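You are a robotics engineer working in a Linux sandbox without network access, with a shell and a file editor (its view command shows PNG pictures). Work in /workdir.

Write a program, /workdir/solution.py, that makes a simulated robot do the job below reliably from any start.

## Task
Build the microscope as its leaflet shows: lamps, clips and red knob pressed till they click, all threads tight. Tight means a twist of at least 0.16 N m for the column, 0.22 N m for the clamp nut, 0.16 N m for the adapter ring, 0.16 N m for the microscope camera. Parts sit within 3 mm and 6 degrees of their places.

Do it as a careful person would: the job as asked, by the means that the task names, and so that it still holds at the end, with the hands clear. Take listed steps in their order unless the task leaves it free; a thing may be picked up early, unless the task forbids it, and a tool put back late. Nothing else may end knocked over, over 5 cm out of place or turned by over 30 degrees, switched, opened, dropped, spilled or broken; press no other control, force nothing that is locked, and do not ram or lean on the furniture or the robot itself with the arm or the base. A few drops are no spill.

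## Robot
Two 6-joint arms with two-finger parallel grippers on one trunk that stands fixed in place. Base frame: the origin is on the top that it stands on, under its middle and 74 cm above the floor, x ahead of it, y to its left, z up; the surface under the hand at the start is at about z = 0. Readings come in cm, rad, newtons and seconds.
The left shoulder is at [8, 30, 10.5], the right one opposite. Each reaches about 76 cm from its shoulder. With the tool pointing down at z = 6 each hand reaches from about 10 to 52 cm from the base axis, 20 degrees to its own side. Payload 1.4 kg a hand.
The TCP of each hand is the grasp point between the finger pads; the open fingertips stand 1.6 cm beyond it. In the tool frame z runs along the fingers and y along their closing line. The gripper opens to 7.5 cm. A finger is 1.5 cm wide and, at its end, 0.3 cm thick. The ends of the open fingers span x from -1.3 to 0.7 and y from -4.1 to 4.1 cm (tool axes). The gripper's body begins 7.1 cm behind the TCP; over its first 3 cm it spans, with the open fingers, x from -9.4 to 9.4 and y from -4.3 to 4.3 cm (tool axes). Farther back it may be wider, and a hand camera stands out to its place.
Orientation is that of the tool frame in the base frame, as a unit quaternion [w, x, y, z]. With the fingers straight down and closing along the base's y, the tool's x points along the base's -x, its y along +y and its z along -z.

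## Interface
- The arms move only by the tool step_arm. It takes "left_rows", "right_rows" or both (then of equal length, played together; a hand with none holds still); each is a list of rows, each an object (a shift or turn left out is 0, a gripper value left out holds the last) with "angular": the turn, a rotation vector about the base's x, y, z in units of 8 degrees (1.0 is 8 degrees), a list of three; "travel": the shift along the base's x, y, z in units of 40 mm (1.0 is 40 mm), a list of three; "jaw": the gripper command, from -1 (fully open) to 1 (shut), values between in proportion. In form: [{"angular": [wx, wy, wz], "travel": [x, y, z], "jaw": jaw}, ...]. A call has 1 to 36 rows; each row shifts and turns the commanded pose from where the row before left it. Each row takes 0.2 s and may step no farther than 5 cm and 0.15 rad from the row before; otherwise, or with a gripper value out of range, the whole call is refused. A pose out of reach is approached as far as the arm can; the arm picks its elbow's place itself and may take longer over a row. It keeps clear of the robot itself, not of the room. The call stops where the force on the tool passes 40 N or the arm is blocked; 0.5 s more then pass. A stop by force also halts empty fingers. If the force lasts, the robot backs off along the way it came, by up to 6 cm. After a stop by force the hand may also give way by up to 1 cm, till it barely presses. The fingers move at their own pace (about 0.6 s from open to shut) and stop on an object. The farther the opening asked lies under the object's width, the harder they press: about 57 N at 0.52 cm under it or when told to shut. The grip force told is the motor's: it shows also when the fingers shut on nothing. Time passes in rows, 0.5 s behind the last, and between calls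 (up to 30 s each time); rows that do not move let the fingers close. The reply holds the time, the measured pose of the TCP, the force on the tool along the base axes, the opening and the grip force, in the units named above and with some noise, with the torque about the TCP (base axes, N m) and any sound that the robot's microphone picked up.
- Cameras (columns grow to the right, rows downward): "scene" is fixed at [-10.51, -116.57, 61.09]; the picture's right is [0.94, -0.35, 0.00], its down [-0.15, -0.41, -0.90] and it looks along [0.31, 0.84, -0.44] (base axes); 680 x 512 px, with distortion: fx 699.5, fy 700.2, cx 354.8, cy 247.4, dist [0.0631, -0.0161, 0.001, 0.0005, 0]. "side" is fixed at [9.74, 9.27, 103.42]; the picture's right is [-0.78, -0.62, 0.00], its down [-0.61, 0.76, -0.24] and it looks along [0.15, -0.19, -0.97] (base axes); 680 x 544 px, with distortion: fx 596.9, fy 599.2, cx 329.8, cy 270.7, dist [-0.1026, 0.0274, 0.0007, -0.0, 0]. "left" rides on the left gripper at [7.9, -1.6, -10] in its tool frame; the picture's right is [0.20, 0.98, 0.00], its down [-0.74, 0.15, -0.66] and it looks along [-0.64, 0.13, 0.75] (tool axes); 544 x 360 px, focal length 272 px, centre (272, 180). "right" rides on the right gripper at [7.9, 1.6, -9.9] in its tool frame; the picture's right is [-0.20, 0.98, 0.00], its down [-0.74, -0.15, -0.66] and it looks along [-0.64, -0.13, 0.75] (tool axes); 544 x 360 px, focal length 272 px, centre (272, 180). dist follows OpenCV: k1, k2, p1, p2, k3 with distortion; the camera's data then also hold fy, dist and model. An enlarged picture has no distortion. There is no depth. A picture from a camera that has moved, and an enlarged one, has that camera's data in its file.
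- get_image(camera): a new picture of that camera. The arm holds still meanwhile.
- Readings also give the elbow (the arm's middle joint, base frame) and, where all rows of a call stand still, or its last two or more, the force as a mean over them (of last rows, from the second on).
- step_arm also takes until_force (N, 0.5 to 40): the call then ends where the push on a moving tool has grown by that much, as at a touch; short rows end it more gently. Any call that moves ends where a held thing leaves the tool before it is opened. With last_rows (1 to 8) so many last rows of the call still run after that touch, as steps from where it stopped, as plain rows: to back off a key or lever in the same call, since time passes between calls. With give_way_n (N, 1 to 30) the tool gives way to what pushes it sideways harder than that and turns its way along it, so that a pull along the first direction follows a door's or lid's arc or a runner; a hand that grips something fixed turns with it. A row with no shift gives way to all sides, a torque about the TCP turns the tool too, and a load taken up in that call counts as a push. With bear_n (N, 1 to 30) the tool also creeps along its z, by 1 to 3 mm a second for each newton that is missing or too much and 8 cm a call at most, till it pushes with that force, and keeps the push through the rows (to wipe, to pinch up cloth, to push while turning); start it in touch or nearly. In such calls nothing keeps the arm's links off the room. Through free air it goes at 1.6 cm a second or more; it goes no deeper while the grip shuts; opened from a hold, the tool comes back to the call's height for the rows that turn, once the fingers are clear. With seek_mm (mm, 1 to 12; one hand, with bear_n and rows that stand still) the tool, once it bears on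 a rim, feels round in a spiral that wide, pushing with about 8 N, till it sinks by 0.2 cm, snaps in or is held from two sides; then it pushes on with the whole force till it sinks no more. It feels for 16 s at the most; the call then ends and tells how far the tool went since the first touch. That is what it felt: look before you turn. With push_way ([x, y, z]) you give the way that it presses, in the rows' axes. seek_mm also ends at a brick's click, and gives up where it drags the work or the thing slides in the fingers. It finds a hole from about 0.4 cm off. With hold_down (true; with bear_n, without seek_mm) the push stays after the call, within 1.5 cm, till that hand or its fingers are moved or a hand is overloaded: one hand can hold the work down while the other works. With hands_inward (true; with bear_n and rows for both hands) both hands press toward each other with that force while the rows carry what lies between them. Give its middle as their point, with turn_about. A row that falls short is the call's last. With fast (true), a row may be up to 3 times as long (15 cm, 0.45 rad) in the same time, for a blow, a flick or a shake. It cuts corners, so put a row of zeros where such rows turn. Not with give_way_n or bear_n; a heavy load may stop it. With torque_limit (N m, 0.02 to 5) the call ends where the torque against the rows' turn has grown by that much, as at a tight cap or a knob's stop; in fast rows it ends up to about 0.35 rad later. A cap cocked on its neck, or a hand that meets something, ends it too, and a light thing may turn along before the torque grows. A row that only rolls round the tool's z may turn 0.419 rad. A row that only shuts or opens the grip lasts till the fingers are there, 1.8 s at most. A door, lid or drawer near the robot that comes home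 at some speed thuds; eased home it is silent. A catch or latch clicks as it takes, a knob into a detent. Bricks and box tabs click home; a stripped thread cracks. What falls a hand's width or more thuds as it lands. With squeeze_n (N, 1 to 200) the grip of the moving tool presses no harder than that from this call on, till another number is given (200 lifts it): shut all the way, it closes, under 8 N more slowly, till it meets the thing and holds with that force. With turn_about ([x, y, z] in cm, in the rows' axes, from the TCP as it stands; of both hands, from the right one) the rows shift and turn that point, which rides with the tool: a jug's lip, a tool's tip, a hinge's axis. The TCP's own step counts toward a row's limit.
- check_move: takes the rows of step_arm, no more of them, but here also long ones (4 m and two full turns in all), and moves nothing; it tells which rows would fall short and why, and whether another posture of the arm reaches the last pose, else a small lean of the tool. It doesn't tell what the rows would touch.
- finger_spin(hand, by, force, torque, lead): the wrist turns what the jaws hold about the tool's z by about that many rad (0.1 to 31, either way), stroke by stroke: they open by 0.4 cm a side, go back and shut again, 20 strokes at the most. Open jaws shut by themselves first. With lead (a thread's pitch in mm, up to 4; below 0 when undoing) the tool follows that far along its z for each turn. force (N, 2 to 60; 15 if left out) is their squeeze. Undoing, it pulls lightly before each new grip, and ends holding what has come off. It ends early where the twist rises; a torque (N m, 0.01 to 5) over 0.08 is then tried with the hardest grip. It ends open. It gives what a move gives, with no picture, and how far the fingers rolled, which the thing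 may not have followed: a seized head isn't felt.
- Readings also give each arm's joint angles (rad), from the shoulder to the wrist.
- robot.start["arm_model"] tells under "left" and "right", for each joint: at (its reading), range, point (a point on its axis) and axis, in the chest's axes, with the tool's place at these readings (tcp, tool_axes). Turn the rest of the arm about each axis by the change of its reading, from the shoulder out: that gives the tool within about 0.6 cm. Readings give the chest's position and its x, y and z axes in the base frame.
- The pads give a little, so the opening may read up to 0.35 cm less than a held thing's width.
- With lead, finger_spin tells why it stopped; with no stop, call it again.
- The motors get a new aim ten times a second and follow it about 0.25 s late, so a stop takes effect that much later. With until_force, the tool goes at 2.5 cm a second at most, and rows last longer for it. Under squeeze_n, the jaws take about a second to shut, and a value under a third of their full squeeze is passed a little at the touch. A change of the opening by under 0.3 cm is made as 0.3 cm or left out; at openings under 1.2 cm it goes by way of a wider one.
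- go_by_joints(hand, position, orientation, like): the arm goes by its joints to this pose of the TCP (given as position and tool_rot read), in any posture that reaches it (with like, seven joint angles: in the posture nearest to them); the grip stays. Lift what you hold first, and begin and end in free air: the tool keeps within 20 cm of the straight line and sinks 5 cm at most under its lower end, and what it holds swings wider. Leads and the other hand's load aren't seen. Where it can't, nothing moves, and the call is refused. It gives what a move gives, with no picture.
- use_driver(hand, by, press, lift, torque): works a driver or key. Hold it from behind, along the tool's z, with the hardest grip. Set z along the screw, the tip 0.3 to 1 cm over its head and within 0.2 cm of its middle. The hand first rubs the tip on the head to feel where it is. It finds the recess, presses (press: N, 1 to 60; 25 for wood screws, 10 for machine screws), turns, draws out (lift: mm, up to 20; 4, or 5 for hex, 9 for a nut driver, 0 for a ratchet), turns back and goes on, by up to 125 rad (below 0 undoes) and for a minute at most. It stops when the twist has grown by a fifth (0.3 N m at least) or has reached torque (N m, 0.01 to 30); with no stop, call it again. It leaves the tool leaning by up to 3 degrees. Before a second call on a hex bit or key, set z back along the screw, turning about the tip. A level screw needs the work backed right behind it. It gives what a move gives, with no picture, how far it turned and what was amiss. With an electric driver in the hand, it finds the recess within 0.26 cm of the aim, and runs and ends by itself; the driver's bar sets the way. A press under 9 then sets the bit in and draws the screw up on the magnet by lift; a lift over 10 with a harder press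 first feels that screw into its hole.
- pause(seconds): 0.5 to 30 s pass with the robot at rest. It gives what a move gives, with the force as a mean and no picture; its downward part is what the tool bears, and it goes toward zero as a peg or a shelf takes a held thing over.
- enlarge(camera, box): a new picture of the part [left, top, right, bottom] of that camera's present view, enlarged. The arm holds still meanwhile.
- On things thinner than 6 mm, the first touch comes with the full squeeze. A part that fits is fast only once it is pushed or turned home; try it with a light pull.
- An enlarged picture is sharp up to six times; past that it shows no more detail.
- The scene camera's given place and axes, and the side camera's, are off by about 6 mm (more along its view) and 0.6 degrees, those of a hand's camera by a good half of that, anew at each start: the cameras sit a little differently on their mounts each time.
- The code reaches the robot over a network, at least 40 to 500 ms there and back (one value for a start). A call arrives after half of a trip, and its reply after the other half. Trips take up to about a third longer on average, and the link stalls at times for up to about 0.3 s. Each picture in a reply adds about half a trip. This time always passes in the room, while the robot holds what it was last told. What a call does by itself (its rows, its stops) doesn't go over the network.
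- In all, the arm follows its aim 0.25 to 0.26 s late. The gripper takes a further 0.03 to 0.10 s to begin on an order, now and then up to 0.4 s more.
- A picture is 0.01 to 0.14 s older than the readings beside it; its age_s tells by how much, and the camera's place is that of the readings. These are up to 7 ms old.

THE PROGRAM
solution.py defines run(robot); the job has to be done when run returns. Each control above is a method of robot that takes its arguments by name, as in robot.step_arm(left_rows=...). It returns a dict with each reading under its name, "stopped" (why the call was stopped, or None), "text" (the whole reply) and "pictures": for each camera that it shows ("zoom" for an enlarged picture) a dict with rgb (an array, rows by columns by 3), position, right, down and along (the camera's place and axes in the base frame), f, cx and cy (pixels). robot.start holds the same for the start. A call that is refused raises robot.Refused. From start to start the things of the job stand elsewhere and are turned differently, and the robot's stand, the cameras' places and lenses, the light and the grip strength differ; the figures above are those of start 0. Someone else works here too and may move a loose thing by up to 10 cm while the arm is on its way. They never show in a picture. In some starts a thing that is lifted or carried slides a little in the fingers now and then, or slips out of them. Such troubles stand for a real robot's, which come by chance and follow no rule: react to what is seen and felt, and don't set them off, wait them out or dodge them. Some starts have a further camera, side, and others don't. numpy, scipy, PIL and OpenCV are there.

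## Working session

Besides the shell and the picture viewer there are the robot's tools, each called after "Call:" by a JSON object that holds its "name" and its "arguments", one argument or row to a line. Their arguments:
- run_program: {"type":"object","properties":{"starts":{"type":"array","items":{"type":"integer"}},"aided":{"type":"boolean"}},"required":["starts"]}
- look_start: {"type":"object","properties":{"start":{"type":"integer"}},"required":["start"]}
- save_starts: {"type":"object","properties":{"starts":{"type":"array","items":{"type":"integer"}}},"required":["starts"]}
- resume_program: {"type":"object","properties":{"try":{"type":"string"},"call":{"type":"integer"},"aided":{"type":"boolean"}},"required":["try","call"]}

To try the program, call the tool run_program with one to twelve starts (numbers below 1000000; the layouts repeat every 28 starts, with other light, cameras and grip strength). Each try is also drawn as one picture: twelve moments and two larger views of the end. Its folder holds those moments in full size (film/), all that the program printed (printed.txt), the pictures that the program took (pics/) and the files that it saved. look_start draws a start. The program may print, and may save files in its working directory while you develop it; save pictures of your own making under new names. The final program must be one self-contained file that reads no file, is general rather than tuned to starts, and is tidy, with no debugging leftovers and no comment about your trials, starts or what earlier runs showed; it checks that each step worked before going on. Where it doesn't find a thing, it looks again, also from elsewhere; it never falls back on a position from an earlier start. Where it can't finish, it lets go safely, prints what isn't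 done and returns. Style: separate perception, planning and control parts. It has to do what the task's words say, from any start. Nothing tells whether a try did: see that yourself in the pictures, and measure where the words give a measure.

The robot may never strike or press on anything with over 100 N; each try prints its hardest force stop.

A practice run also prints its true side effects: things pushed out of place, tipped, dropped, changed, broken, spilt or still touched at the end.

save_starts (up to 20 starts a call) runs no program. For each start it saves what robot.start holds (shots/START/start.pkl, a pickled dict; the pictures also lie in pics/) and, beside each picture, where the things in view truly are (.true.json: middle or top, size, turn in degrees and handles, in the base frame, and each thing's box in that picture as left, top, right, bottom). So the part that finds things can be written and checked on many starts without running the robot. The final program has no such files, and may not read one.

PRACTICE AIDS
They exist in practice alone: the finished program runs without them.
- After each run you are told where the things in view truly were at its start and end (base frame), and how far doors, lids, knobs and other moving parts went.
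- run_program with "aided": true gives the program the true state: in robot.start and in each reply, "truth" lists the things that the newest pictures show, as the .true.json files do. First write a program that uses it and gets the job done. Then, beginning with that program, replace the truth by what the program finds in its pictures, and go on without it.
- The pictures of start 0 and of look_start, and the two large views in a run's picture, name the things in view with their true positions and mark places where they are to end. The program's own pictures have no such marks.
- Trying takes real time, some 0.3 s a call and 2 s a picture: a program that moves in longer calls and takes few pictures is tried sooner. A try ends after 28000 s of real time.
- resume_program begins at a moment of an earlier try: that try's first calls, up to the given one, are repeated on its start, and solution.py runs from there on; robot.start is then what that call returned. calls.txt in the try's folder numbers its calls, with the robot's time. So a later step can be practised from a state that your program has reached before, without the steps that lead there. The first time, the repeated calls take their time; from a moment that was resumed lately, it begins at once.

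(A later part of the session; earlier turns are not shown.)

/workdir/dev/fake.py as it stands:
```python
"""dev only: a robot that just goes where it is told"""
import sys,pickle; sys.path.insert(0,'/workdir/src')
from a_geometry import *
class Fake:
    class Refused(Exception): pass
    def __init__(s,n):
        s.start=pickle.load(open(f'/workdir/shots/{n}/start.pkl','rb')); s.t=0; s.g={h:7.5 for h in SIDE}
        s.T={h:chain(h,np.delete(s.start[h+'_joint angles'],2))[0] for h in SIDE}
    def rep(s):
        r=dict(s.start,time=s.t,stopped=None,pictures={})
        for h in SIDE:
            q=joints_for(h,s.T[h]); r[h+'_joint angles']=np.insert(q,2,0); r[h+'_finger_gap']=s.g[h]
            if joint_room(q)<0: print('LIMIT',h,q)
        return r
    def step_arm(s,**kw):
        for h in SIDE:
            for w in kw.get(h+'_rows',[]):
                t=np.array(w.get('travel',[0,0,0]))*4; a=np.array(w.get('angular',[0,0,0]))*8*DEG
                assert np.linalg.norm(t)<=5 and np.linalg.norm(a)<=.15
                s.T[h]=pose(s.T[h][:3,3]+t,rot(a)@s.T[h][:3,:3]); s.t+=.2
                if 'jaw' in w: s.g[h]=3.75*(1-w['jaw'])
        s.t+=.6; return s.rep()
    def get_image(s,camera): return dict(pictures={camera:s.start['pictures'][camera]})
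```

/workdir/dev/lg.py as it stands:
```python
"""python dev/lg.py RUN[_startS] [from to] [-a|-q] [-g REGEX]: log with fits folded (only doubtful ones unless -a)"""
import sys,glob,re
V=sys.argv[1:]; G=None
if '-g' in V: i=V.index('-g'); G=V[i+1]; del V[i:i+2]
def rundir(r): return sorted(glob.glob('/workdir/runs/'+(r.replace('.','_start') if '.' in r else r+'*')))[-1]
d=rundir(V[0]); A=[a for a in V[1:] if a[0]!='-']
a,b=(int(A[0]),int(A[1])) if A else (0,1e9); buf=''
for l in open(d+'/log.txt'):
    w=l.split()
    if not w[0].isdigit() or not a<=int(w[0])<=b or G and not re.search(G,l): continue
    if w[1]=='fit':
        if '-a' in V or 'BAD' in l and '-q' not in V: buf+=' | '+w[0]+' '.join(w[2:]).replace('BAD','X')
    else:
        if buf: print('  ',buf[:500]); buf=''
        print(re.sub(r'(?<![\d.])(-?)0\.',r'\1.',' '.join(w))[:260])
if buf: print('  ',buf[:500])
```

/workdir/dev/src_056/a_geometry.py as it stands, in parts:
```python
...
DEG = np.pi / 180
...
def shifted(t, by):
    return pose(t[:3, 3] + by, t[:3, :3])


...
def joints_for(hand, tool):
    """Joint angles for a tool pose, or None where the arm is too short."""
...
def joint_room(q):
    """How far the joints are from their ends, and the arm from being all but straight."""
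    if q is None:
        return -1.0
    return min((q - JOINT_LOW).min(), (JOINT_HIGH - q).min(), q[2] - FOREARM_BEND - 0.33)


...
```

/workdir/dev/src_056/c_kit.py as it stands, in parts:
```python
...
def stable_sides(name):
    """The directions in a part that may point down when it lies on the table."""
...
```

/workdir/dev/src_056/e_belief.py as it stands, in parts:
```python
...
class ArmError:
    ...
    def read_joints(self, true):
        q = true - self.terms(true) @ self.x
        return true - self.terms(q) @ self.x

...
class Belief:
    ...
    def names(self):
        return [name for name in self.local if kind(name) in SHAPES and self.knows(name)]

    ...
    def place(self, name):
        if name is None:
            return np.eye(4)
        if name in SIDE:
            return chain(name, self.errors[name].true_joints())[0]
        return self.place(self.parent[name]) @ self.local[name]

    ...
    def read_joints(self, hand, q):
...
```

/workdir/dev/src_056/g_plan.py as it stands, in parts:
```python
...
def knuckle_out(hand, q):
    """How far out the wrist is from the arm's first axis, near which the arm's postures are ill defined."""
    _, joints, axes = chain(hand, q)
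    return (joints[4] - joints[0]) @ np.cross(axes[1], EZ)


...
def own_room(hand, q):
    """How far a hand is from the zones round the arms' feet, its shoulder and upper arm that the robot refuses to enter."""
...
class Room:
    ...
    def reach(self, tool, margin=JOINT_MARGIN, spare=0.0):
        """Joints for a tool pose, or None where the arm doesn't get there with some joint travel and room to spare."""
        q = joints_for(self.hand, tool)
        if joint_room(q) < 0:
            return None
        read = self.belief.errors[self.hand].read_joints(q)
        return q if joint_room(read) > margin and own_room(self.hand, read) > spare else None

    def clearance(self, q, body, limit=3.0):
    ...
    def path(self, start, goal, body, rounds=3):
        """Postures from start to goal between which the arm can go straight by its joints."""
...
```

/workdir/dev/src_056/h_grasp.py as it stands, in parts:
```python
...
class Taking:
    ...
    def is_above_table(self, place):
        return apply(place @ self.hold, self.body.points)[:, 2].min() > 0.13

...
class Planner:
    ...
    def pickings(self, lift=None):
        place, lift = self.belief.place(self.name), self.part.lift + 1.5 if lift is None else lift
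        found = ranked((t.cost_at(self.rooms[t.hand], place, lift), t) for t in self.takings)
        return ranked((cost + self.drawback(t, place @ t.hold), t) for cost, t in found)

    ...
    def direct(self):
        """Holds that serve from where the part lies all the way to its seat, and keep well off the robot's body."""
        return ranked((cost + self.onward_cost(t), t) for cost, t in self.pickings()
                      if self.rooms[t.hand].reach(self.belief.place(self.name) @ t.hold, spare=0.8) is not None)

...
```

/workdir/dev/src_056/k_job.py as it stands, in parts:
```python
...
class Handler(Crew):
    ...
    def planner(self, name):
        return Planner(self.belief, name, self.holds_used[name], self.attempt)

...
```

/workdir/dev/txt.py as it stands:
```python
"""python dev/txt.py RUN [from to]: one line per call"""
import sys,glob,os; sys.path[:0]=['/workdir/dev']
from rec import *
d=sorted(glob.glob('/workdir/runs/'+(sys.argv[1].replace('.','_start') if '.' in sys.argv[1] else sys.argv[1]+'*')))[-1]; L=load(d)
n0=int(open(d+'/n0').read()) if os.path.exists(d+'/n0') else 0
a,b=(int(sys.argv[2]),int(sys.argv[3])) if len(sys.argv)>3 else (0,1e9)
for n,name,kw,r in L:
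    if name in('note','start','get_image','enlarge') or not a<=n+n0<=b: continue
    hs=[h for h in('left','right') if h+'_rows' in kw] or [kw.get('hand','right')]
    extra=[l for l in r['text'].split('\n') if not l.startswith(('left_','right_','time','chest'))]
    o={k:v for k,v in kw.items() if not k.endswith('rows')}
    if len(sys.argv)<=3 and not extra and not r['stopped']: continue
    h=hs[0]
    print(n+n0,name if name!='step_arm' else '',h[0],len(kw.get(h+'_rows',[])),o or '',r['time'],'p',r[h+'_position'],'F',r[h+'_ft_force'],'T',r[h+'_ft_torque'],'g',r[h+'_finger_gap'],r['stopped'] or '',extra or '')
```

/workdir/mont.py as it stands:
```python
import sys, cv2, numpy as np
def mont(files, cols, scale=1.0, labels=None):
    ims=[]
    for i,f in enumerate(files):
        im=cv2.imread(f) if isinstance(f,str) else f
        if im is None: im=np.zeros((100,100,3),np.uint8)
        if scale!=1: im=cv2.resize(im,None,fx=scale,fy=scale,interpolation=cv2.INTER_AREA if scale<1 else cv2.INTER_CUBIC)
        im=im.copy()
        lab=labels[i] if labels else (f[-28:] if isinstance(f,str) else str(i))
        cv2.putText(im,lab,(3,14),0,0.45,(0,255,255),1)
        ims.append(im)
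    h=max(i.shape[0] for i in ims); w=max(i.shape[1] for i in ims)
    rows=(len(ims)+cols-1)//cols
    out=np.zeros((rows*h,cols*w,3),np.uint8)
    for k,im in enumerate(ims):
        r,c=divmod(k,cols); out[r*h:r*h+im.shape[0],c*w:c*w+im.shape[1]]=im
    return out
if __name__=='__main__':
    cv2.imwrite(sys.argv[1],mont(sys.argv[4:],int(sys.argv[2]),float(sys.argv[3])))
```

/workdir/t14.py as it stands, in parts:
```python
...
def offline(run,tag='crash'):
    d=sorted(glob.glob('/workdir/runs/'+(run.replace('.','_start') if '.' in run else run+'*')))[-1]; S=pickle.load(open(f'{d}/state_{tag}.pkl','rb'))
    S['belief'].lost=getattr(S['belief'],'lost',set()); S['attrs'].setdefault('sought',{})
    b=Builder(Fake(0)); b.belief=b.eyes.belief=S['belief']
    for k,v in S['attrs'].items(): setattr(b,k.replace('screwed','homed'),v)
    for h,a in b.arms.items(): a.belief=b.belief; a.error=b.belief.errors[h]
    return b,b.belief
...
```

```bash
cd /workdir && cat > t80.py <<'E'
from t14 import *
import collections
b,B=offline('056.80','trouble829'); name='adapter'
print([(n,B.place(n)[:3,3].round(1)) for n in B.names() if B.parent[n] is None])
pl=b.planner(name); pk=pl.pickings(); print(len(pk),len(pl.takings),len(pl.direct()))
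p=B.place(name); why=collections.Counter()
for t in pl.takings:
    if t.hand!='left': continue
    room=pl.rooms[t.hand]; q=joints_for(t.hand,p@t.hold)
    if joint_room(q)<0.05: why['joints']+=1; continue
    o=own_room(t.hand,q)
    why['own' if o<0 else 'ok']+=1
    print(round(t.heading/DEG),round(t.lean/DEG),t.grip.tip,q.round(2),round(o,2),round(knuckle_out('left',q),1),round(room.clearance(q,t.body,.6),2)) if o>-2 else 0
print(why)
E
python t80.py | tail -60; cat src/a_geometry.py | sed -n 95,192p
```

```text
252 -63 0.8 [ 1.41  0.51  2.52  1.17  1.99 -0.23] -1.85 17.1 -3.5
264 -84 0.8 [ 1.25  0.93  2.34  1.34  2.   -0.05] -1.8 18.8 -9.29
264 -77 0.8 [ 1.25  0.8   2.38  1.29  1.99 -0.1 ] -1.98 18.9 -7.18
264 -70 0.8 [ 1.25  0.67  2.42  1.25  1.97 -0.16] -1.97 18.8 -5.0
264 -63 0.8 [ 1.24  0.54  2.45  1.21  1.95 -0.21] -1.8 18.6 -3.5
264 -56 0.8 [ 1.23  0.4   2.49  1.17  1.94 -0.26] -1.8 18.2 -2.59
264 -49 0.8 [ 1.21  0.27  2.53  1.14  1.92 -0.32] -1.8 17.5 -1.67
276 -84 0.8 [ 1.08  0.94  2.28  1.39  1.95 -0.04] -1.8 20.1 -9.29
276 -77 0.8 [ 1.08  0.81  2.32  1.34  1.94 -0.09] -1.8 20.2 -7.19
276 -70 0.8 [ 1.08  0.69  2.36  1.29  1.93 -0.14] -1.8 20.2 -5.01
276 -63 0.8 [ 1.08  0.56  2.39  1.25  1.91 -0.18] -1.8 20.0 -3.5
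276 -56 0.8 [ 1.07  0.44  2.43  1.21  1.9  -0.23] -1.8 19.5 -2.59
276 -49 0.8 [ 1.05  0.31  2.47  1.17  1.88 -0.28] -1.8 18.9 -1.6
276 -42 0.8 [ 1.03  0.16  2.52  1.15  1.86 -0.33] -1.8 17.9 -1.42
276 -35 0.8 [ 1.    0.01  2.55  1.14  1.83 -0.39] -1.97 16.8 -1.69
288 -84 0.8 [ 0.93  0.95  2.22  1.43  1.9  -0.04] -1.63 21.3 -9.3
288 -77 0.8 [ 0.93  0.83  2.26  1.38  1.89 -0.08] -1.73 21.4 -7.2
288 -70 0.8 [ 0.93  0.71  2.3   1.33  1.88 -0.12] -1.8 21.4 -5.03
288 -63 0.8 [ 0.92  0.59  2.34  1.29  1.87 -0.16] -1.66 21.2 -3.5
288 -56 0.8 [ 0.92  0.47  2.38  1.24  1.85 -0.2 ] -1.69 20.7 -2.59
288 -49 0.8 [ 0.9   0.34  2.42  1.2   1.83 -0.24] -1.77 20.0 -1.6
288 -42 0.8 [ 0.88  0.2   2.47  1.17  1.82 -0.28] -1.8 19.0 -1.32
288 -35 0.8 [ 0.86  0.06  2.51  1.15  1.79 -0.33] -1.68 17.9 -1.26
288 -28 0.8 [ 0.83 -0.08  2.54  1.13  1.77 -0.38] -1.72 16.7 -1.31
288 -21 0.8 [ 0.79 -0.23  2.58  1.12  1.73 -0.44] -1.93 15.3 -1.71
300 -84 0.8 [ 0.78  0.96  2.18  1.47  1.84 -0.03] -1.54 22.4 -9.3
300 -77 0.8 [ 0.78  0.84  2.22  1.42  1.83 -0.06] -1.6 22.5 -7.21
300 -70 0.8 [ 0.78  0.73  2.26  1.37  1.82 -0.09] -1.6 22.4 -5.04
300 -63 0.8 [ 0.77  0.61  2.29  1.32  1.81 -0.13] -1.55 22.2 -3.5
300 -56 0.8 [ 0.77  0.49  2.33  1.27  1.8  -0.16] -1.51 21.7 -2.58
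300 -49 0.8 [ 0.76  0.37  2.38  1.23  1.79 -0.19] -1.68 21.0 -1.6
300 -42 0.8 [ 0.74  0.23  2.42  1.19  1.77 -0.23] -1.88 20.0 -1.8
300 -35 0.8 [ 0.72  0.09  2.47  1.17  1.75 -0.27] -1.93 18.8 -1.85
300 -28 0.8 [ 0.7  -0.04  2.51  1.14  1.73 -0.31] -1.58 17.6 -1.7
300 -21 0.8 [ 0.67 -0.18  2.55  1.12  1.7  -0.36] -1.44 16.2 -1.5
300 -14 0.8 [ 0.62 -0.33  2.59  1.11  1.67 -0.41] -1.69 14.5 -1.58
312 -77 0.8 [ 0.63  0.85  2.18  1.45  1.77 -0.05] -1.51 23.3 -7.21
312 -70 0.8 [ 0.63  0.74  2.22  1.4   1.77 -0.07] -1.51 23.3 -5.05
312 -63 0.8 [ 0.63  0.63  2.25  1.35  1.76 -0.1 ] -1.44 23.0 -3.5
312 -56 0.8 [ 0.62  0.52  2.3   1.3   1.75 -0.12] -1.38 22.5 -2.59
312 -49 0.8 [ 0.62  0.4   2.34  1.25  1.74 -0.15] -1.4 21.8 -1.6
324 -77 0.8 [ 0.49  0.86  2.15  1.47  1.71 -0.03] -1.23 23.9 -7.21
324 -70 0.8 [ 0.49  0.75  2.19  1.42  1.71 -0.05] -1.23 23.9 -5.06
324 -63 0.8 [ 0.48  0.64  2.22  1.37  1.7  -0.07] -1.14 23.6 -3.5
324 -56 0.8 [ 0.48  0.53  2.27  1.32  1.69 -0.08] -1.08 23.1 -2.59
324 -49 0.8 [ 0.48  0.41  2.31  1.26  1.69 -0.1 ] -1.16 22.4 -1.6
324 -42 0.8 [ 0.47  0.28  2.36  1.22  1.68 -0.12] -1.87 21.3 -2.12
336 -77 0.8 [ 0.34  0.87  2.13  1.48  1.65 -0.02] -0.77 24.3 -7.21
336 -70 0.8 [ 0.34  0.76  2.17  1.43  1.64 -0.03] -0.78 24.2 -5.06
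336 -63 0.8 [ 0.34  0.65  2.21  1.38  1.64 -0.03] -0.68 24.0 -3.5
336 -56 0.8 [ 0.34  0.54  2.25  1.33  1.64 -0.04] -0.61 23.5 -2.59
336 -49 0.8 [ 0.34  0.43  2.3   1.27  1.63 -0.05] -0.77 22.8 -1.6
336 -42 0.8 [ 0.33  0.29  2.35  1.23  1.63 -0.06] -1.47 21.7 -1.86
348 -70 0.8 [ 0.2   0.76  2.16  1.44  1.58 -0.  ] -0.17 24.4 -5.06
348 -63 0.8 [ 0.2   0.66  2.2   1.39  1.58 -0.  ] -0.07 24.2 -3.5
348 -56 0.8 [ 0.2   0.54  2.24  1.33  1.58 -0.  ] -0.01 23.7 -2.59
348 -49 0.8 [ 0.2   0.43  2.29  1.28  1.58 -0.01] -0.46 22.9 -1.6
348 -42 0.8 [ 0.2   0.3   2.34  1.24  1.58 -0.01] -1.11 21.8 -1.36
348 -35 0.8 [ 0.2   0.16  2.39  1.2   1.58 -0.01] -1.77 20.6 -2.03
Counter({'own': 843, 'joints': 636, 'ok': 21})

def yaw_of(t):
    return np.arctan2(t[1, 0], t[0, 0])


def tilt_of(t):
    return np.arccos(np.clip(t[2, 2], -1, 1))


def wrap(a, period=2 * np.pi):
    return (a + period / 2) % period - period / 2


def tool_turn(heading, lean=0.0, roll=0.0):
    """Tool axes with the fingers down, leaning toward the heading, the camera on the near side."""
    return rot(EZ * heading) @ rot(EY * (np.pi - lean)) @ rot(EZ * roll)


# =====================================================================================
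# Arm kinematics.  Joints: base, shoulder, elbow, wrist pitch, wrist yaw, wrist roll.
# =====================================================================================

SIDE = {"left": 1.0, "right": -1.0}
OTHER = {"left": "right", "right": "left"}
JOINT_LOW = np.array([-2.583, -1.536, 0.035, -1.536, 0.035, -2.059])
JOINT_HIGH = np.array([3.019, 2.059, 3.054, 1.536, 3.107, 2.059])
SHOULDER_OUT, SHOULDER_UP, UPPER_ARM, WRIST_LINK = 2.0, 10.5, 26.4, 7.4
FOREARM, FOREARM_BEND = np.hypot(24.5, 6.0), np.arctan2(6.0, 24.5)
TCP_FROM_WRIST = np.array([4.4, 0.0, 16.63])


def arm_foot(hand):
    return np.array([6.0, 30.0 * SIDE[hand], 0.0])


def chain(hand, q):
    """Tool pose, and a point on each joint's axis and the axis itself."""
    s = -SIDE[hand]
    plane = rot(EZ * s * q[0])
    out, across = plane[:, 0], plane[:, 1]

    def along(angle):
        return out * np.sin(angle) + EZ * np.cos(angle)

    shoulder = arm_foot(hand) + SHOULDER_OUT * out + SHOULDER_UP * EZ
    elbow = shoulder + UPPER_ARM * along(q[1])
    wrist = elbow + FOREARM * along(q[1] + q[2] - FOREARM_BEND)
    pitch = q[1] + q[2] + q[3]
    knuckle = wrist + WRIST_LINK * along(pitch)
    r5 = plane @ rot(EY * pitch) @ rot(EX * s * (q[4] - np.pi / 2))
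    r6 = r5 @ rot(EZ * s * q[5])
    points = np.array([arm_foot(hand), shoulder, elbow, wrist, knuckle, knuckle])
    axes = np.array([s * EZ, across, across, across, s * r5[:, 0], s * r5[:, 2]])
    return pose(knuckle + r6 @ TCP_FROM_WRIST, r6), points, axes


def joints_for(hand, tool):
    """Joint angles for a tool pose, or None where the arm is too short."""
    s = -SIDE[hand]
    r = tool[:3, :3]
    knuckle = tool[:3, 3] - r @ TCP_FROM_WRIST - arm_foot(hand)
    heading = np.arctan2(knuckle[1], knuckle[0])
    m = rot(-EZ * heading) @ r
    pitch = np.arctan2(m[0, 2], m[2, 2]) % (2 * np.pi)
    swing = -np.arcsin(np.clip(m[1, 2], -1, 1))
    roll = np.arctan2(m[1, 0], m[1, 1])
    out = np.hypot(knuckle[0], knuckle[1]) - SHOULDER_OUT - WRIST_LINK * np.sin(pitch)
    up = knuckle[2] - SHOULDER_UP - WRIST_LINK * np.cos(pitch)
    c = (out * out + up * up - UPPER_ARM ** 2 - FOREARM ** 2) / (2 * UPPER_ARM * FOREARM)
    if abs(c) >= 1:
        return None
    bend = np.arccos(c)
    shoulder = np.arctan2(out, up) - np.arctan2(FOREARM * np.sin(bend), UPPER_ARM + FOREARM * c)
    elbow = bend + FOREARM_BEND
    return np.array([s * heading, shoulder, elbow, pitch - shoulder - elbow, np.pi / 2 + s * swing, s * roll])


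def joint_room(q):
    """How far the joints are from their ends, and the arm from being all but straight."""
    if q is None:
        return -1.0
    return min((q - JOINT_LOW).min(), (JOINT_HIGH - q).min(), q[2] - FOREARM_BEND - 0.33)


def gravity_torques(hand, q):
    """The torque (N m) that the arm's weight puts on each joint."""
    tool, points, axes = chain(hand, q)
    middles = np.array([(points[1] + points[2]) / 2, (points[2] + points[3]) / 2, points[3], points[4],
                        points[4] + 5 * tool[:3, 2]])
    weights = np.array([1.2, 1.0, 0.45, 0.4, 0.6])[:, None] * 0.0981
    return np.array([axes[j] @ np.cross((weights * (middles - points[j]))[max(j - 1, 0):].sum(0), -EZ)
                     for j in range(6)])


def weight_torques(hand, q):
    """The torque (N m) on each joint from a weight of one newton at the TCP."""
    tool, points, axes = chain(hand, q)
    return (axes * np.cross(tool[:3, 3] - points, -EZ)).sum(1) / 100
```

```bash
cd /workdir && for d in runs/*_start24 runs/*_start52; do echo $d; grep -E "found (adapter|nut|camera|base)" $d/log.txt; done; echo; grep -h -E "^[0-9]{1,2} found " runs/05[346]_start*/log.txt | grep -vE "base|tray" | awk '{gsub(/\[/," "); gsub(/\]/," "); n=NF; x=$(n-5); y=$(n-4); d=sqrt((x-6)^2+(y-30)^2); e=sqrt((x-6)^2+(y+30)^2); if (d<17||e<17) print d,e,$0}' | sort -n | head -20; python dev/ov.py 056.80 45 48 49 -p; python - <<'E'
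import cv2
im=cv2.imread('/workdir/runs/056_start80/pics/000_scene.png'); cv2.imwrite('/workdir/v/b.png',cv2.resize(im,None,fx=1.5,fy=1.5))
E
ls runs/056_start80/pics | head -8
```

```text
runs/053_start24
6 found base [ 27.29  -6.41  -0.    -0.02  -0.03 -96.42]
13 found camera [ 15.77  16.35  -0.     0.    -0.01 -78.38]
47 found nut [42.24 33.22  0.    0.02 -0.   -0.02]
50 found adapter [14.07 28.52 -0.    0.03 -0.    0.  ]
runs/054_start52
6 found base [ 27.32  -6.43  -0.    -0.02  -0.03 -96.51]
13 found camera [ 15.57  16.42  -0.     0.01   0.01 -77.88]
26 found nut [42.55 32.69  0.    0.01 -0.02  0.13]

8.09969 58.9882 49 found adapter  13.95 28.45  0.    0.03 -0.01 -0.   
8.20459 59.0738 50 found adapter  14.07 28.52 -0.    0.03 -0.    0.   
10.4706 62.8843 41 found adapter  16.27 32.04 -0.    0.01  0.01 -0.   
10.512 62.853 38 found adapter  16.32 32.   -0.    0.01 -0.02  0.   
10.9032 56.2857 11 found camera   15.89  25.41   0.    -0.    -0.01 -90.58 
11.7762 55.0298 47 found adapter  16.18 24.08  0.    0.03 -0.01 -0.   
11.9143 50.809 11 found camera   12.96  20.33   0.    -0.02  -0.01 -75.87 
11.9654 50.7383 13 found camera   12.95  20.26   0.    -0.03   0.   -75.55 
12.736 55.9339 24 found adapter  17.59 24.72 -0.    0.01 -0.02  0.07 
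12.8836 55.7529 81 found adapter  17.66 24.52 -0.   -0.01  0.02 -0.   
13.0143 53.5889 12 found camera   16.65  22.52   0.     0.    -0.02 -59.41 
13.1749 63.1726 21 found adapter  19.05 31.81 -0.    0.   -0.01  0.02 
13.249 52.9711 22 found camera   16.5   21.92   0.    -0.01   0.   -58.94 
13.2617 62.8671 24 found adapter  19.18 31.47  0.    0.01  0.01  0.03 
13.4155 58.3676 73 found adapter  19.05 26.89 -0.   -0.   -0.01  0.   
13.4186 61.9488 27 found adapter  19.41 30.48  0.    0.02  0.02  0.09 
13.4985 58.5407 29 found adapter  19.17 27.04 -0.    0.03 -0.04  0.12 
13.6169 50.0502 13 found camera   14.46  19.33   0.     0.01  -0.02 -86.7  
13.9766 55.3583 18 found camera  18.58 23.91  0.   -0.02  0.01 61.05 
14.076 55.4052 23 found camera  18.7  23.93  0.    0.02 -0.01 61.55 
000_left.json
000_left.png
000_right.json
000_right.png
000_scene.json
000_scene.png
000_side.json
000_side.png
```

```bash
cd /workdir && python dev/lg.py 053.24 -q -g "TAKE|TROUBLE|DETOUR|aside|SAVED|found" | tail -40 | cut -c1-160; echo; python dev/lg.py 054.52 -q -g "TROUBLE|found|CRASH" | cut -c1-160 | tail; tail -3 runs/054_start52/printed.txt
```

```text
277 TAKE column right 28.00 96.00 15.50 (0, 0)
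377 SAVED column wall 900 cpu 106
379 TAKE collar right 35.00 72.00 .25 (0, 0)
409 SAVED collar wall 946 cpu 111
412 TAKE lamp bracket right 35.00 132.00 .25 (0, 0)
444 SAVED lamp bracket wall 1004 cpu 117
446 TAKE spacer left 49.00 24.00 2.60 (0, 0)
482 SAVED spacer wall 1068 cpu 124
484 TAKE ring light right 21.00 12.00 .95 (0, 0)
509 SAVED ring light wall 1114 cpu 130
511 TAKE focus arm right 35.00 108.00 2.00 (0, 0)
547 SAVED focus arm wall 1181 cpu 136
550 TAKE screen bracket right 35.00 180.00 .25 (12, 0)
559 DETOUR [17.15 9.24 16.13] -100.52 49.00
564 TAKE screen bracket left 49.00 12.00 .25 (0, 0)
595 SAVED screen bracket wall 1296 cpu 155
597 TAKE washer right 28.00 60.00 -.30 (0, 0)
624 SAVED washer wall 1347 cpu 160
626 TAKE nut left 42.00 12.00 .50 (0, 0)
659 TAKE screen bracket right 49.00 180.00 .25 (9.5, 0)
765 SAVED nut wall 2324 cpu 181
767 TAKE lens left 70.00 312.00 6.75 (0, 0)
796 SAVED lens wall 2392 cpu 190
799 TAKE adapter right 35.00 84.00 .25 (0, 0)
802 TROUBLE the right hand was stopped: the arm would meet the other arm
802 SAVED trouble802 wall 2403 cpu 192
810 TROUBLE the right arm was stopped on its way: the arm would meet the other arm
810 SAVED trouble810 wall 2419 cpu 195
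818 TAKE adapter right 42.86 129.17 .25 (0, 0)
892 SAVED adapter wall 2811 cpu 210
894 TAKE camera left 35.00 90.00 1.20 (0, 0)
990 TAKE lens left 88.00 288.00 6.20 (0, 0)
1042 TAKE screen bracket right 21.00 180.00 -1.10 (13.5, .88)
1067 TAKE lamp bracket left 77.00 48.00 .25 (0, -10.0)
1102 SAVED camera wall 3741 cpu 265
1103 TAKE monitor right 14.00 180.00 2.50 (-2, 0)
1112 DETOUR [16. 6. .] -120.00 None
1119 aside [-.05 -.07 .05 -.46 .15 .13]
1125 TAKE monitor right 63.00 180.00 5.40 (-4.3, 0)
1156 SAVED monitor wall 3854 cpu 288

26 found nut [42.55 32.69 . .01 -.02 .13]
31 found ring light [ 43.84 -24.91 -. . .02 .01]
35 found focus arm [ 35.77 -21.66 -. -.04 .01 -88.01]
39 found tray [ 25.79 -36.75 . .03 -.11 -93.37]
53 found lens [30.75 23.02 -. .04 -. -. ]
77 found lamp bracket [ 35.53 8.92 -. .03 .08 -89.92]
146 TROUBLE the adapter is not to be found
237 TROUBLE the adapter is not to be found
329 TROUBLE the adapter is not to be found
421 TROUBLE the adapter is not to be found
CRASH 421 RuntimeError('cut off') ['m:build:14', 'm:persist:207', 'd:keep:32']
```

View /workdir/v/b.png

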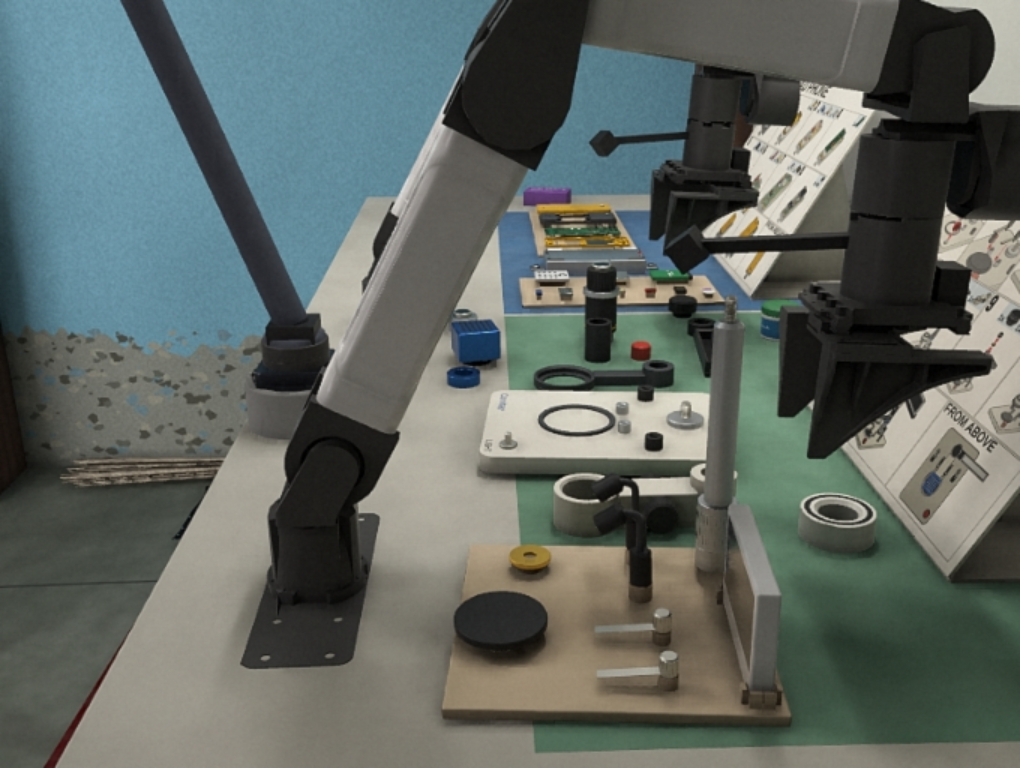

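```bash
cd /workdir && cat > t80.py <<'E'
from t14 import *
import collections
b,B=offline('056.80',sys.argv[1]); name='adapter'
print([(n,B.place(n)[:3,3].round(1)) for n in B.names() if B.parent[n] is None])
pl=b.planner(name); pk=pl.pickings(); print(len(pk),len(pl.takings),len(pl.direct()))
p=B.place(name); why=collections.Counter(); out=[]
for t in pl.takings:
    room=pl.rooms[t.hand]; q=joints_for(t.hand,p@t.hold)
    if joint_room(q)<0.05: why[t.hand,'joints']+=1; continue
    if not t.is_above_table(p): why[t.hand,'table']+=1; continue
    r=B.errors[t.hand].read_joints(q)
    o=own_room(t.hand,r)
    why[t.hand,'own' if o<0 else 'ok']+=1
    out.append((round(float(o),2),t.hand,round(t.heading/DEG),round(t.lean/DEG),t.grip.tip,round(float(room.clearance(q,t.body,.6)),2),room.reach(shifted(p@t.hold,1.5*EZ)) is not None,round(float(own_room(t.hand,q)),2)))
for o in sorted(out)[::-1][:40]: print(o)
print(why)
E
python t80.py trouble874; python dev/txt.py 053.24 799 803 | cut -c1-400
```

```text
[('base', array([28.1, -6.4, -0. ])), ('tray', array([ 25.5, -36.7,   0.1])), ('camera', array([19.9, 10. ,  0. ])), ('adapter', array([13.7, 28.6,  0. ]))]
0 3000 0
(0.76, 'left', 35, -28, 0.8, -0.71, True, -0.63)
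(0.58, 'left', 35, -28, 0.25, -0.81, True, -0.82)
(0.54, 'left', 35, -21, 0.8, -0.79, True, -0.45)
(0.43, 'left', 35, -35, 0.8, -0.67, True, -0.84)
(0.4, 'left', 35, -35, 0.25, -0.6, True, -0.87)
(0.29, 'left', 47, -28, 0.8, -1.17, True, -1.02)
(0.23, 'right', 131, 49, 0.8, -0.27, True, -1.07)
(0.16, 'left', 35, -21, 0.25, -0.98, True, -0.71)
(0.14, 'left', 47, -28, 0.25, -1.24, False, -1.18)
(0.1, 'left', 35, -14, 0.8, -1.05, True, -0.92)
(0.07, 'right', 131, 42, 0.8, -0.4, False, -1.2)
(0.0, 'right', 131, 42, 0.25, -0.47, False, -1.27)
(-0.0, 'left', 47, -35, 0.8, -1.13, False, -1.2)
(-0.02, 'left', 47, -21, 0.8, -1.48, False, -1.47)
(-0.03, 'left', 47, -35, 0.25, -1.06, False, -1.22)
(-0.07, 'left', 47, -21, 0.25, -1.69, False, -1.54)
(-0.13, 'left', 23, -35, 0.8, -0.11, False, -0.33)
(-0.17, 'left', 23, -35, 0.25, -0.04, False, -0.36)
(-0.18, 'left', 35, -14, 0.25, -1.22, False, -0.97)
(-0.2, 'left', 35, -7, 0.8, -1.73, False, -1.62)
(-0.22, 'right', 119, 49, 0.8, -0.67, False, -1.47)
(-0.25, 'left', 23, -21, 0.8, -0.24, False, 0.11)
(-0.27, 'left', 23, -28, 0.8, -0.16, False, -0.1)
(-0.33, 'right', 119, 42, 0.8, -0.77, False, -1.57)
(-0.36, 'left', 23, -28, 0.25, -0.27, False, -0.3)
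(-0.37, 'right', 119, 42, 0.25, -0.82, False, -1.62)
(-0.42, 'left', 35, -7, 0.25, -1.82, False, -1.57)
(-0.43, 'left', 59, -35, 0.8, -1.55, False, -1.52)
(-0.46, 'right', 119, 35, 0.25, -0.9, False, -1.7)
(-0.53, 'right', 107, 49, 0.8, -1.11, False, -1.91)
(-0.61, 'right', 107, 42, 0.8, -1.24, False, -2.04)
(-0.61, 'left', 59, -35, 0.25, -1.47, False, -1.4)
(-0.66, 'left', 59, -28, 0.8, -2.02, False, -2.09)
(-0.68, 'right', 107, 42, 0.25, -1.3, False, -2.1)
(-0.69, 'left', 299, -28, 0.8, -1.62, False, -1.5)
(-0.69, 'left', 23, -21, 0.25, -0.45, False, -0.19)
(-0.7, 'left', 47, -14, 0.8, -2.12, False, -2.14)
(-0.7, 'left', 47, -14, 0.25, -2.27, False, -2.13)
(-0.71, 'right', 107, 35, 0.8, -1.15, False, -1.95)
(-0.72, 'left', 59, -28, 0.25, -2.12, False, -2.0)
Counter({('right', 'joints'): 1331, ('left', 'joints'): 638, ('left', 'own'): 476, ('left', 'table'): 377, ('right', 'table'): 129, ('right', 'own'): 37, ('left', 'ok'): 9, ('right', 'ok'): 3})
799  r 23  1567.9 p [14.86, 25.8, 6.58] F [0.1, -1.0, 0.7] T [-0.02, 0.01, -0.01] g 4.88  ["right joints allow a turn about the tool's z of: [1.745, 0.0]"]
802  r 3  1570.5 p [14.86, 25.87, 6.16] F [0.9, -1.9, -0.3] T [-0.02, -0.01, -0.05] g 4.88  ['right hand out of reach, approached as far as the arm can: row 1 (row 1: the arm would meet the other arm; short by 0.7 cm and 0.0 rad)', "right joints allow a turn about the tool's z of: [1.745, 0.0]"]
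803  l 1  1571.7 p [6.82, 51.26, 21.83] F [0.0, -0.9, -0.9] T [-0.01, -0.03, -0.02] g 4.32  ["left joints allow a turn about the tool's z of: [2.094, -0.524]"]
```

```bash
cd /workdir && cat t70.py; cat dev/sub.py; python - <<'E'
import sys; sys.path.insert(0,'dev')
from devrun import *
for n in PARTS:
    if n[-1]!='2': print(n,[tuple(float(x) for x in s.round(2)) for s in stable_sides(n)])
E
python dev/ov.py 056.58 996 1000 1004 1008 -p
```

```text
"""offline: can a fallen part be taken and got home?  python t70.py PART [N] [sides]"""
from t14 import *
import sys
name=sys.argv[1]; N=int(sys.argv[2]) if len(sys.argv)>2 else 3; sides=[int(a) for a in sys.argv[3:]]
order=list(PARTS); prev=order[order.index(name)-1] if name!='knob' else 'knob'
rng=np.random.default_rng(1)
for k,rests in enumerate(any_way(name)):
    if sides and k not in sides or is_standing(rests[0]): continue
    print(name,k,(-rests[0][2,:3]).round(2),flush=True)
    for i in range(N):
        b,B=offline('054.%d'%(31,33,36,37,38)[i%5],prev); b.unproven={}
        if name=='knob': B.put('knob',upright(33,15),spread(.05,.5))
        src=B.place(name)[:2,3]; dst=B.place('base')[:2,3]
        for _ in range(200):
            xy=src+rng.uniform(0,.4)*(dst-src)+rng.normal(0,3,2); B.forget(name)
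            p=upright(*xy,0,rng.uniform(0,6.28))@rests[0]; p=b.eyes.landed(p,shape_of(name).middle,np.r_[xy,100])
            sk=apply(p,shape_of(name).skin(0.5))
            if all(s.distance(pl,sk,1)>-0.05 for s,pl in B.things()) and 14<xy[0]<46: break
        B.put(name,p,spread(.05,.5)); t=time.time(); res=[]
        for att in range(6):
            if att>=2:
                o=obstacle(B,name,att)
                if o:
                    b.attempt=att; pl=b.planner(o); pk=pl.pickings(); w=pl.resting_places(pk,b.free_spots(o,name))
                    res.append('move %s%s'%(o,'' if w else ' FAILS(%d)'%len(pk)))
                    if w: B.put(o,w[0][1].place,spread(.05,.5))
            b.attempt=att; pl=b.planner(name)
            def ok(tk): return way_out(b.room(tk.hand,other_arm=False),p@tk.hold,tk.body) is not None
            pk=pl.pickings(); d=[x for x in pl.direct()[:8] if ok(x[1])]
            if d: res.append('D%d(%.1f)w%.1f'%(len(d),d[0][0],d[0][1].grip.width)); break
            elif not pk: res.append('NOPICK')
            else:
                w=[x for x in pl.detours(pk,b.free_spots(name))[:8] if ok(x[1].first)]
                res.append(('hand' if w[0][1].taker else 'table%d,z%.0f'%(tilt_of(w[0][1].place)/DEG,w[0][1].place[2,3]))+'(%.1f)w%.1f'%(w[0][0],w[0][1].first.grip.width) if w else 'NOWAY%d'%len(pk))
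                if w: break
        print('   ',' '.join(res),'%ds'%(time.time()-t),flush=True)
def sub(f,a,b):
    import glob
    f=glob.glob('/workdir/src/'+f+'_*.py')[0] if len(f)==1 else f
    s=open(f).read(); assert s.count(a)==1,(f,a,s.count(a)); open(f,'w').write(s.replace(a,b))
knob [(0.0, 0.0, -1.0), (1.0, 0.0, -0.0), (0.0, 0.0, 1.0)]
plate [(0.0, 0.0, -1.0)]
clip 1 [(-0.0, -0.14, -0.99), (0.0, 0.87, -0.49), (1.0, -0.05, 0.0), (-1.0, -0.05, -0.0), (-0.0, 1.0, 0.0), (0.27, -0.31, 0.91), (-0.27, -0.31, 0.91)]
lamp 1 [(-0.01, -0.91, -0.42), (0.57, -0.72, -0.4), (-1.0, -0.0, -0.0), (1.0, -0.0, -0.0)]
column [(0.0, 0.0, -1.0), (1.0, 0.0, 0.03)]
collar [(0.0, 0.0, -1.0), (1.0, 0.0, 0.0)]
lamp bracket [(-0.0, -0.0, -1.0), (-0.99, 0.16, 0.0), (0.99, 0.16, -0.0), (-0.0, -0.09, 1.0)]
spacer [(0.0, 0.0, -1.0), (1.0, 0.0, -0.0)]
ring light [(0.0, 0.0, -1.0), (1.0, 0.0, -0.0), (0.0, 0.0, 1.0)]
focus arm [(-0.0, -0.0, -1.0), (-1.0, -0.0, -0.0), (1.0, -0.0, -0.0), (0.81, 0.01, 0.59), (-0.8, 0.01, 0.59), (0.0, -0.09, 1.0)]
screen bracket [(-0.0, -0.0, -1.0), (0.04, 1.0, -0.0), (0.04, -1.0, 0.0), (-0.0, -0.0, 1.0)]
washer [(0.0, 0.0, -1.0)]
nut [(0.0, 0.0, -1.0), (0.79, 0.0, -0.61), (1.0, 0.0, 0.0), (0.0, 0.0, 1.0)]
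lens [(0.0, 0.0, -1.0), (1.0, 0.0, -0.07), (0.0, 0.0, 1.0)]
adapter [(0.0, 0.0, -1.0), (1.0, 0.0, -0.0), (0.0, 0.0, 1.0)]
camera [(-0.0, -0.0, -1.0), (-0.82, -0.0, -0.58), (-0.0, 0.82, -0.58), (0.0, -0.82, -0.58), (0.82, 0.0, -0.57), (-1.0, 0.0, 0.0), (0.0, 1.0, 0.0), (0.0, -1.0, 0.0), (1.0, -0.0, 0.0), (0.0, 0.0, 1.0)]
monitor [(-0.0, -0.0, -1.0), (0.0, -1.0, 0.0), (0.0, 1.0, -0.0), (-1.0, -0.0, -0.0), (1.0, -0.0, -0.0), (-0.0, -0.0, 1.0)]
```

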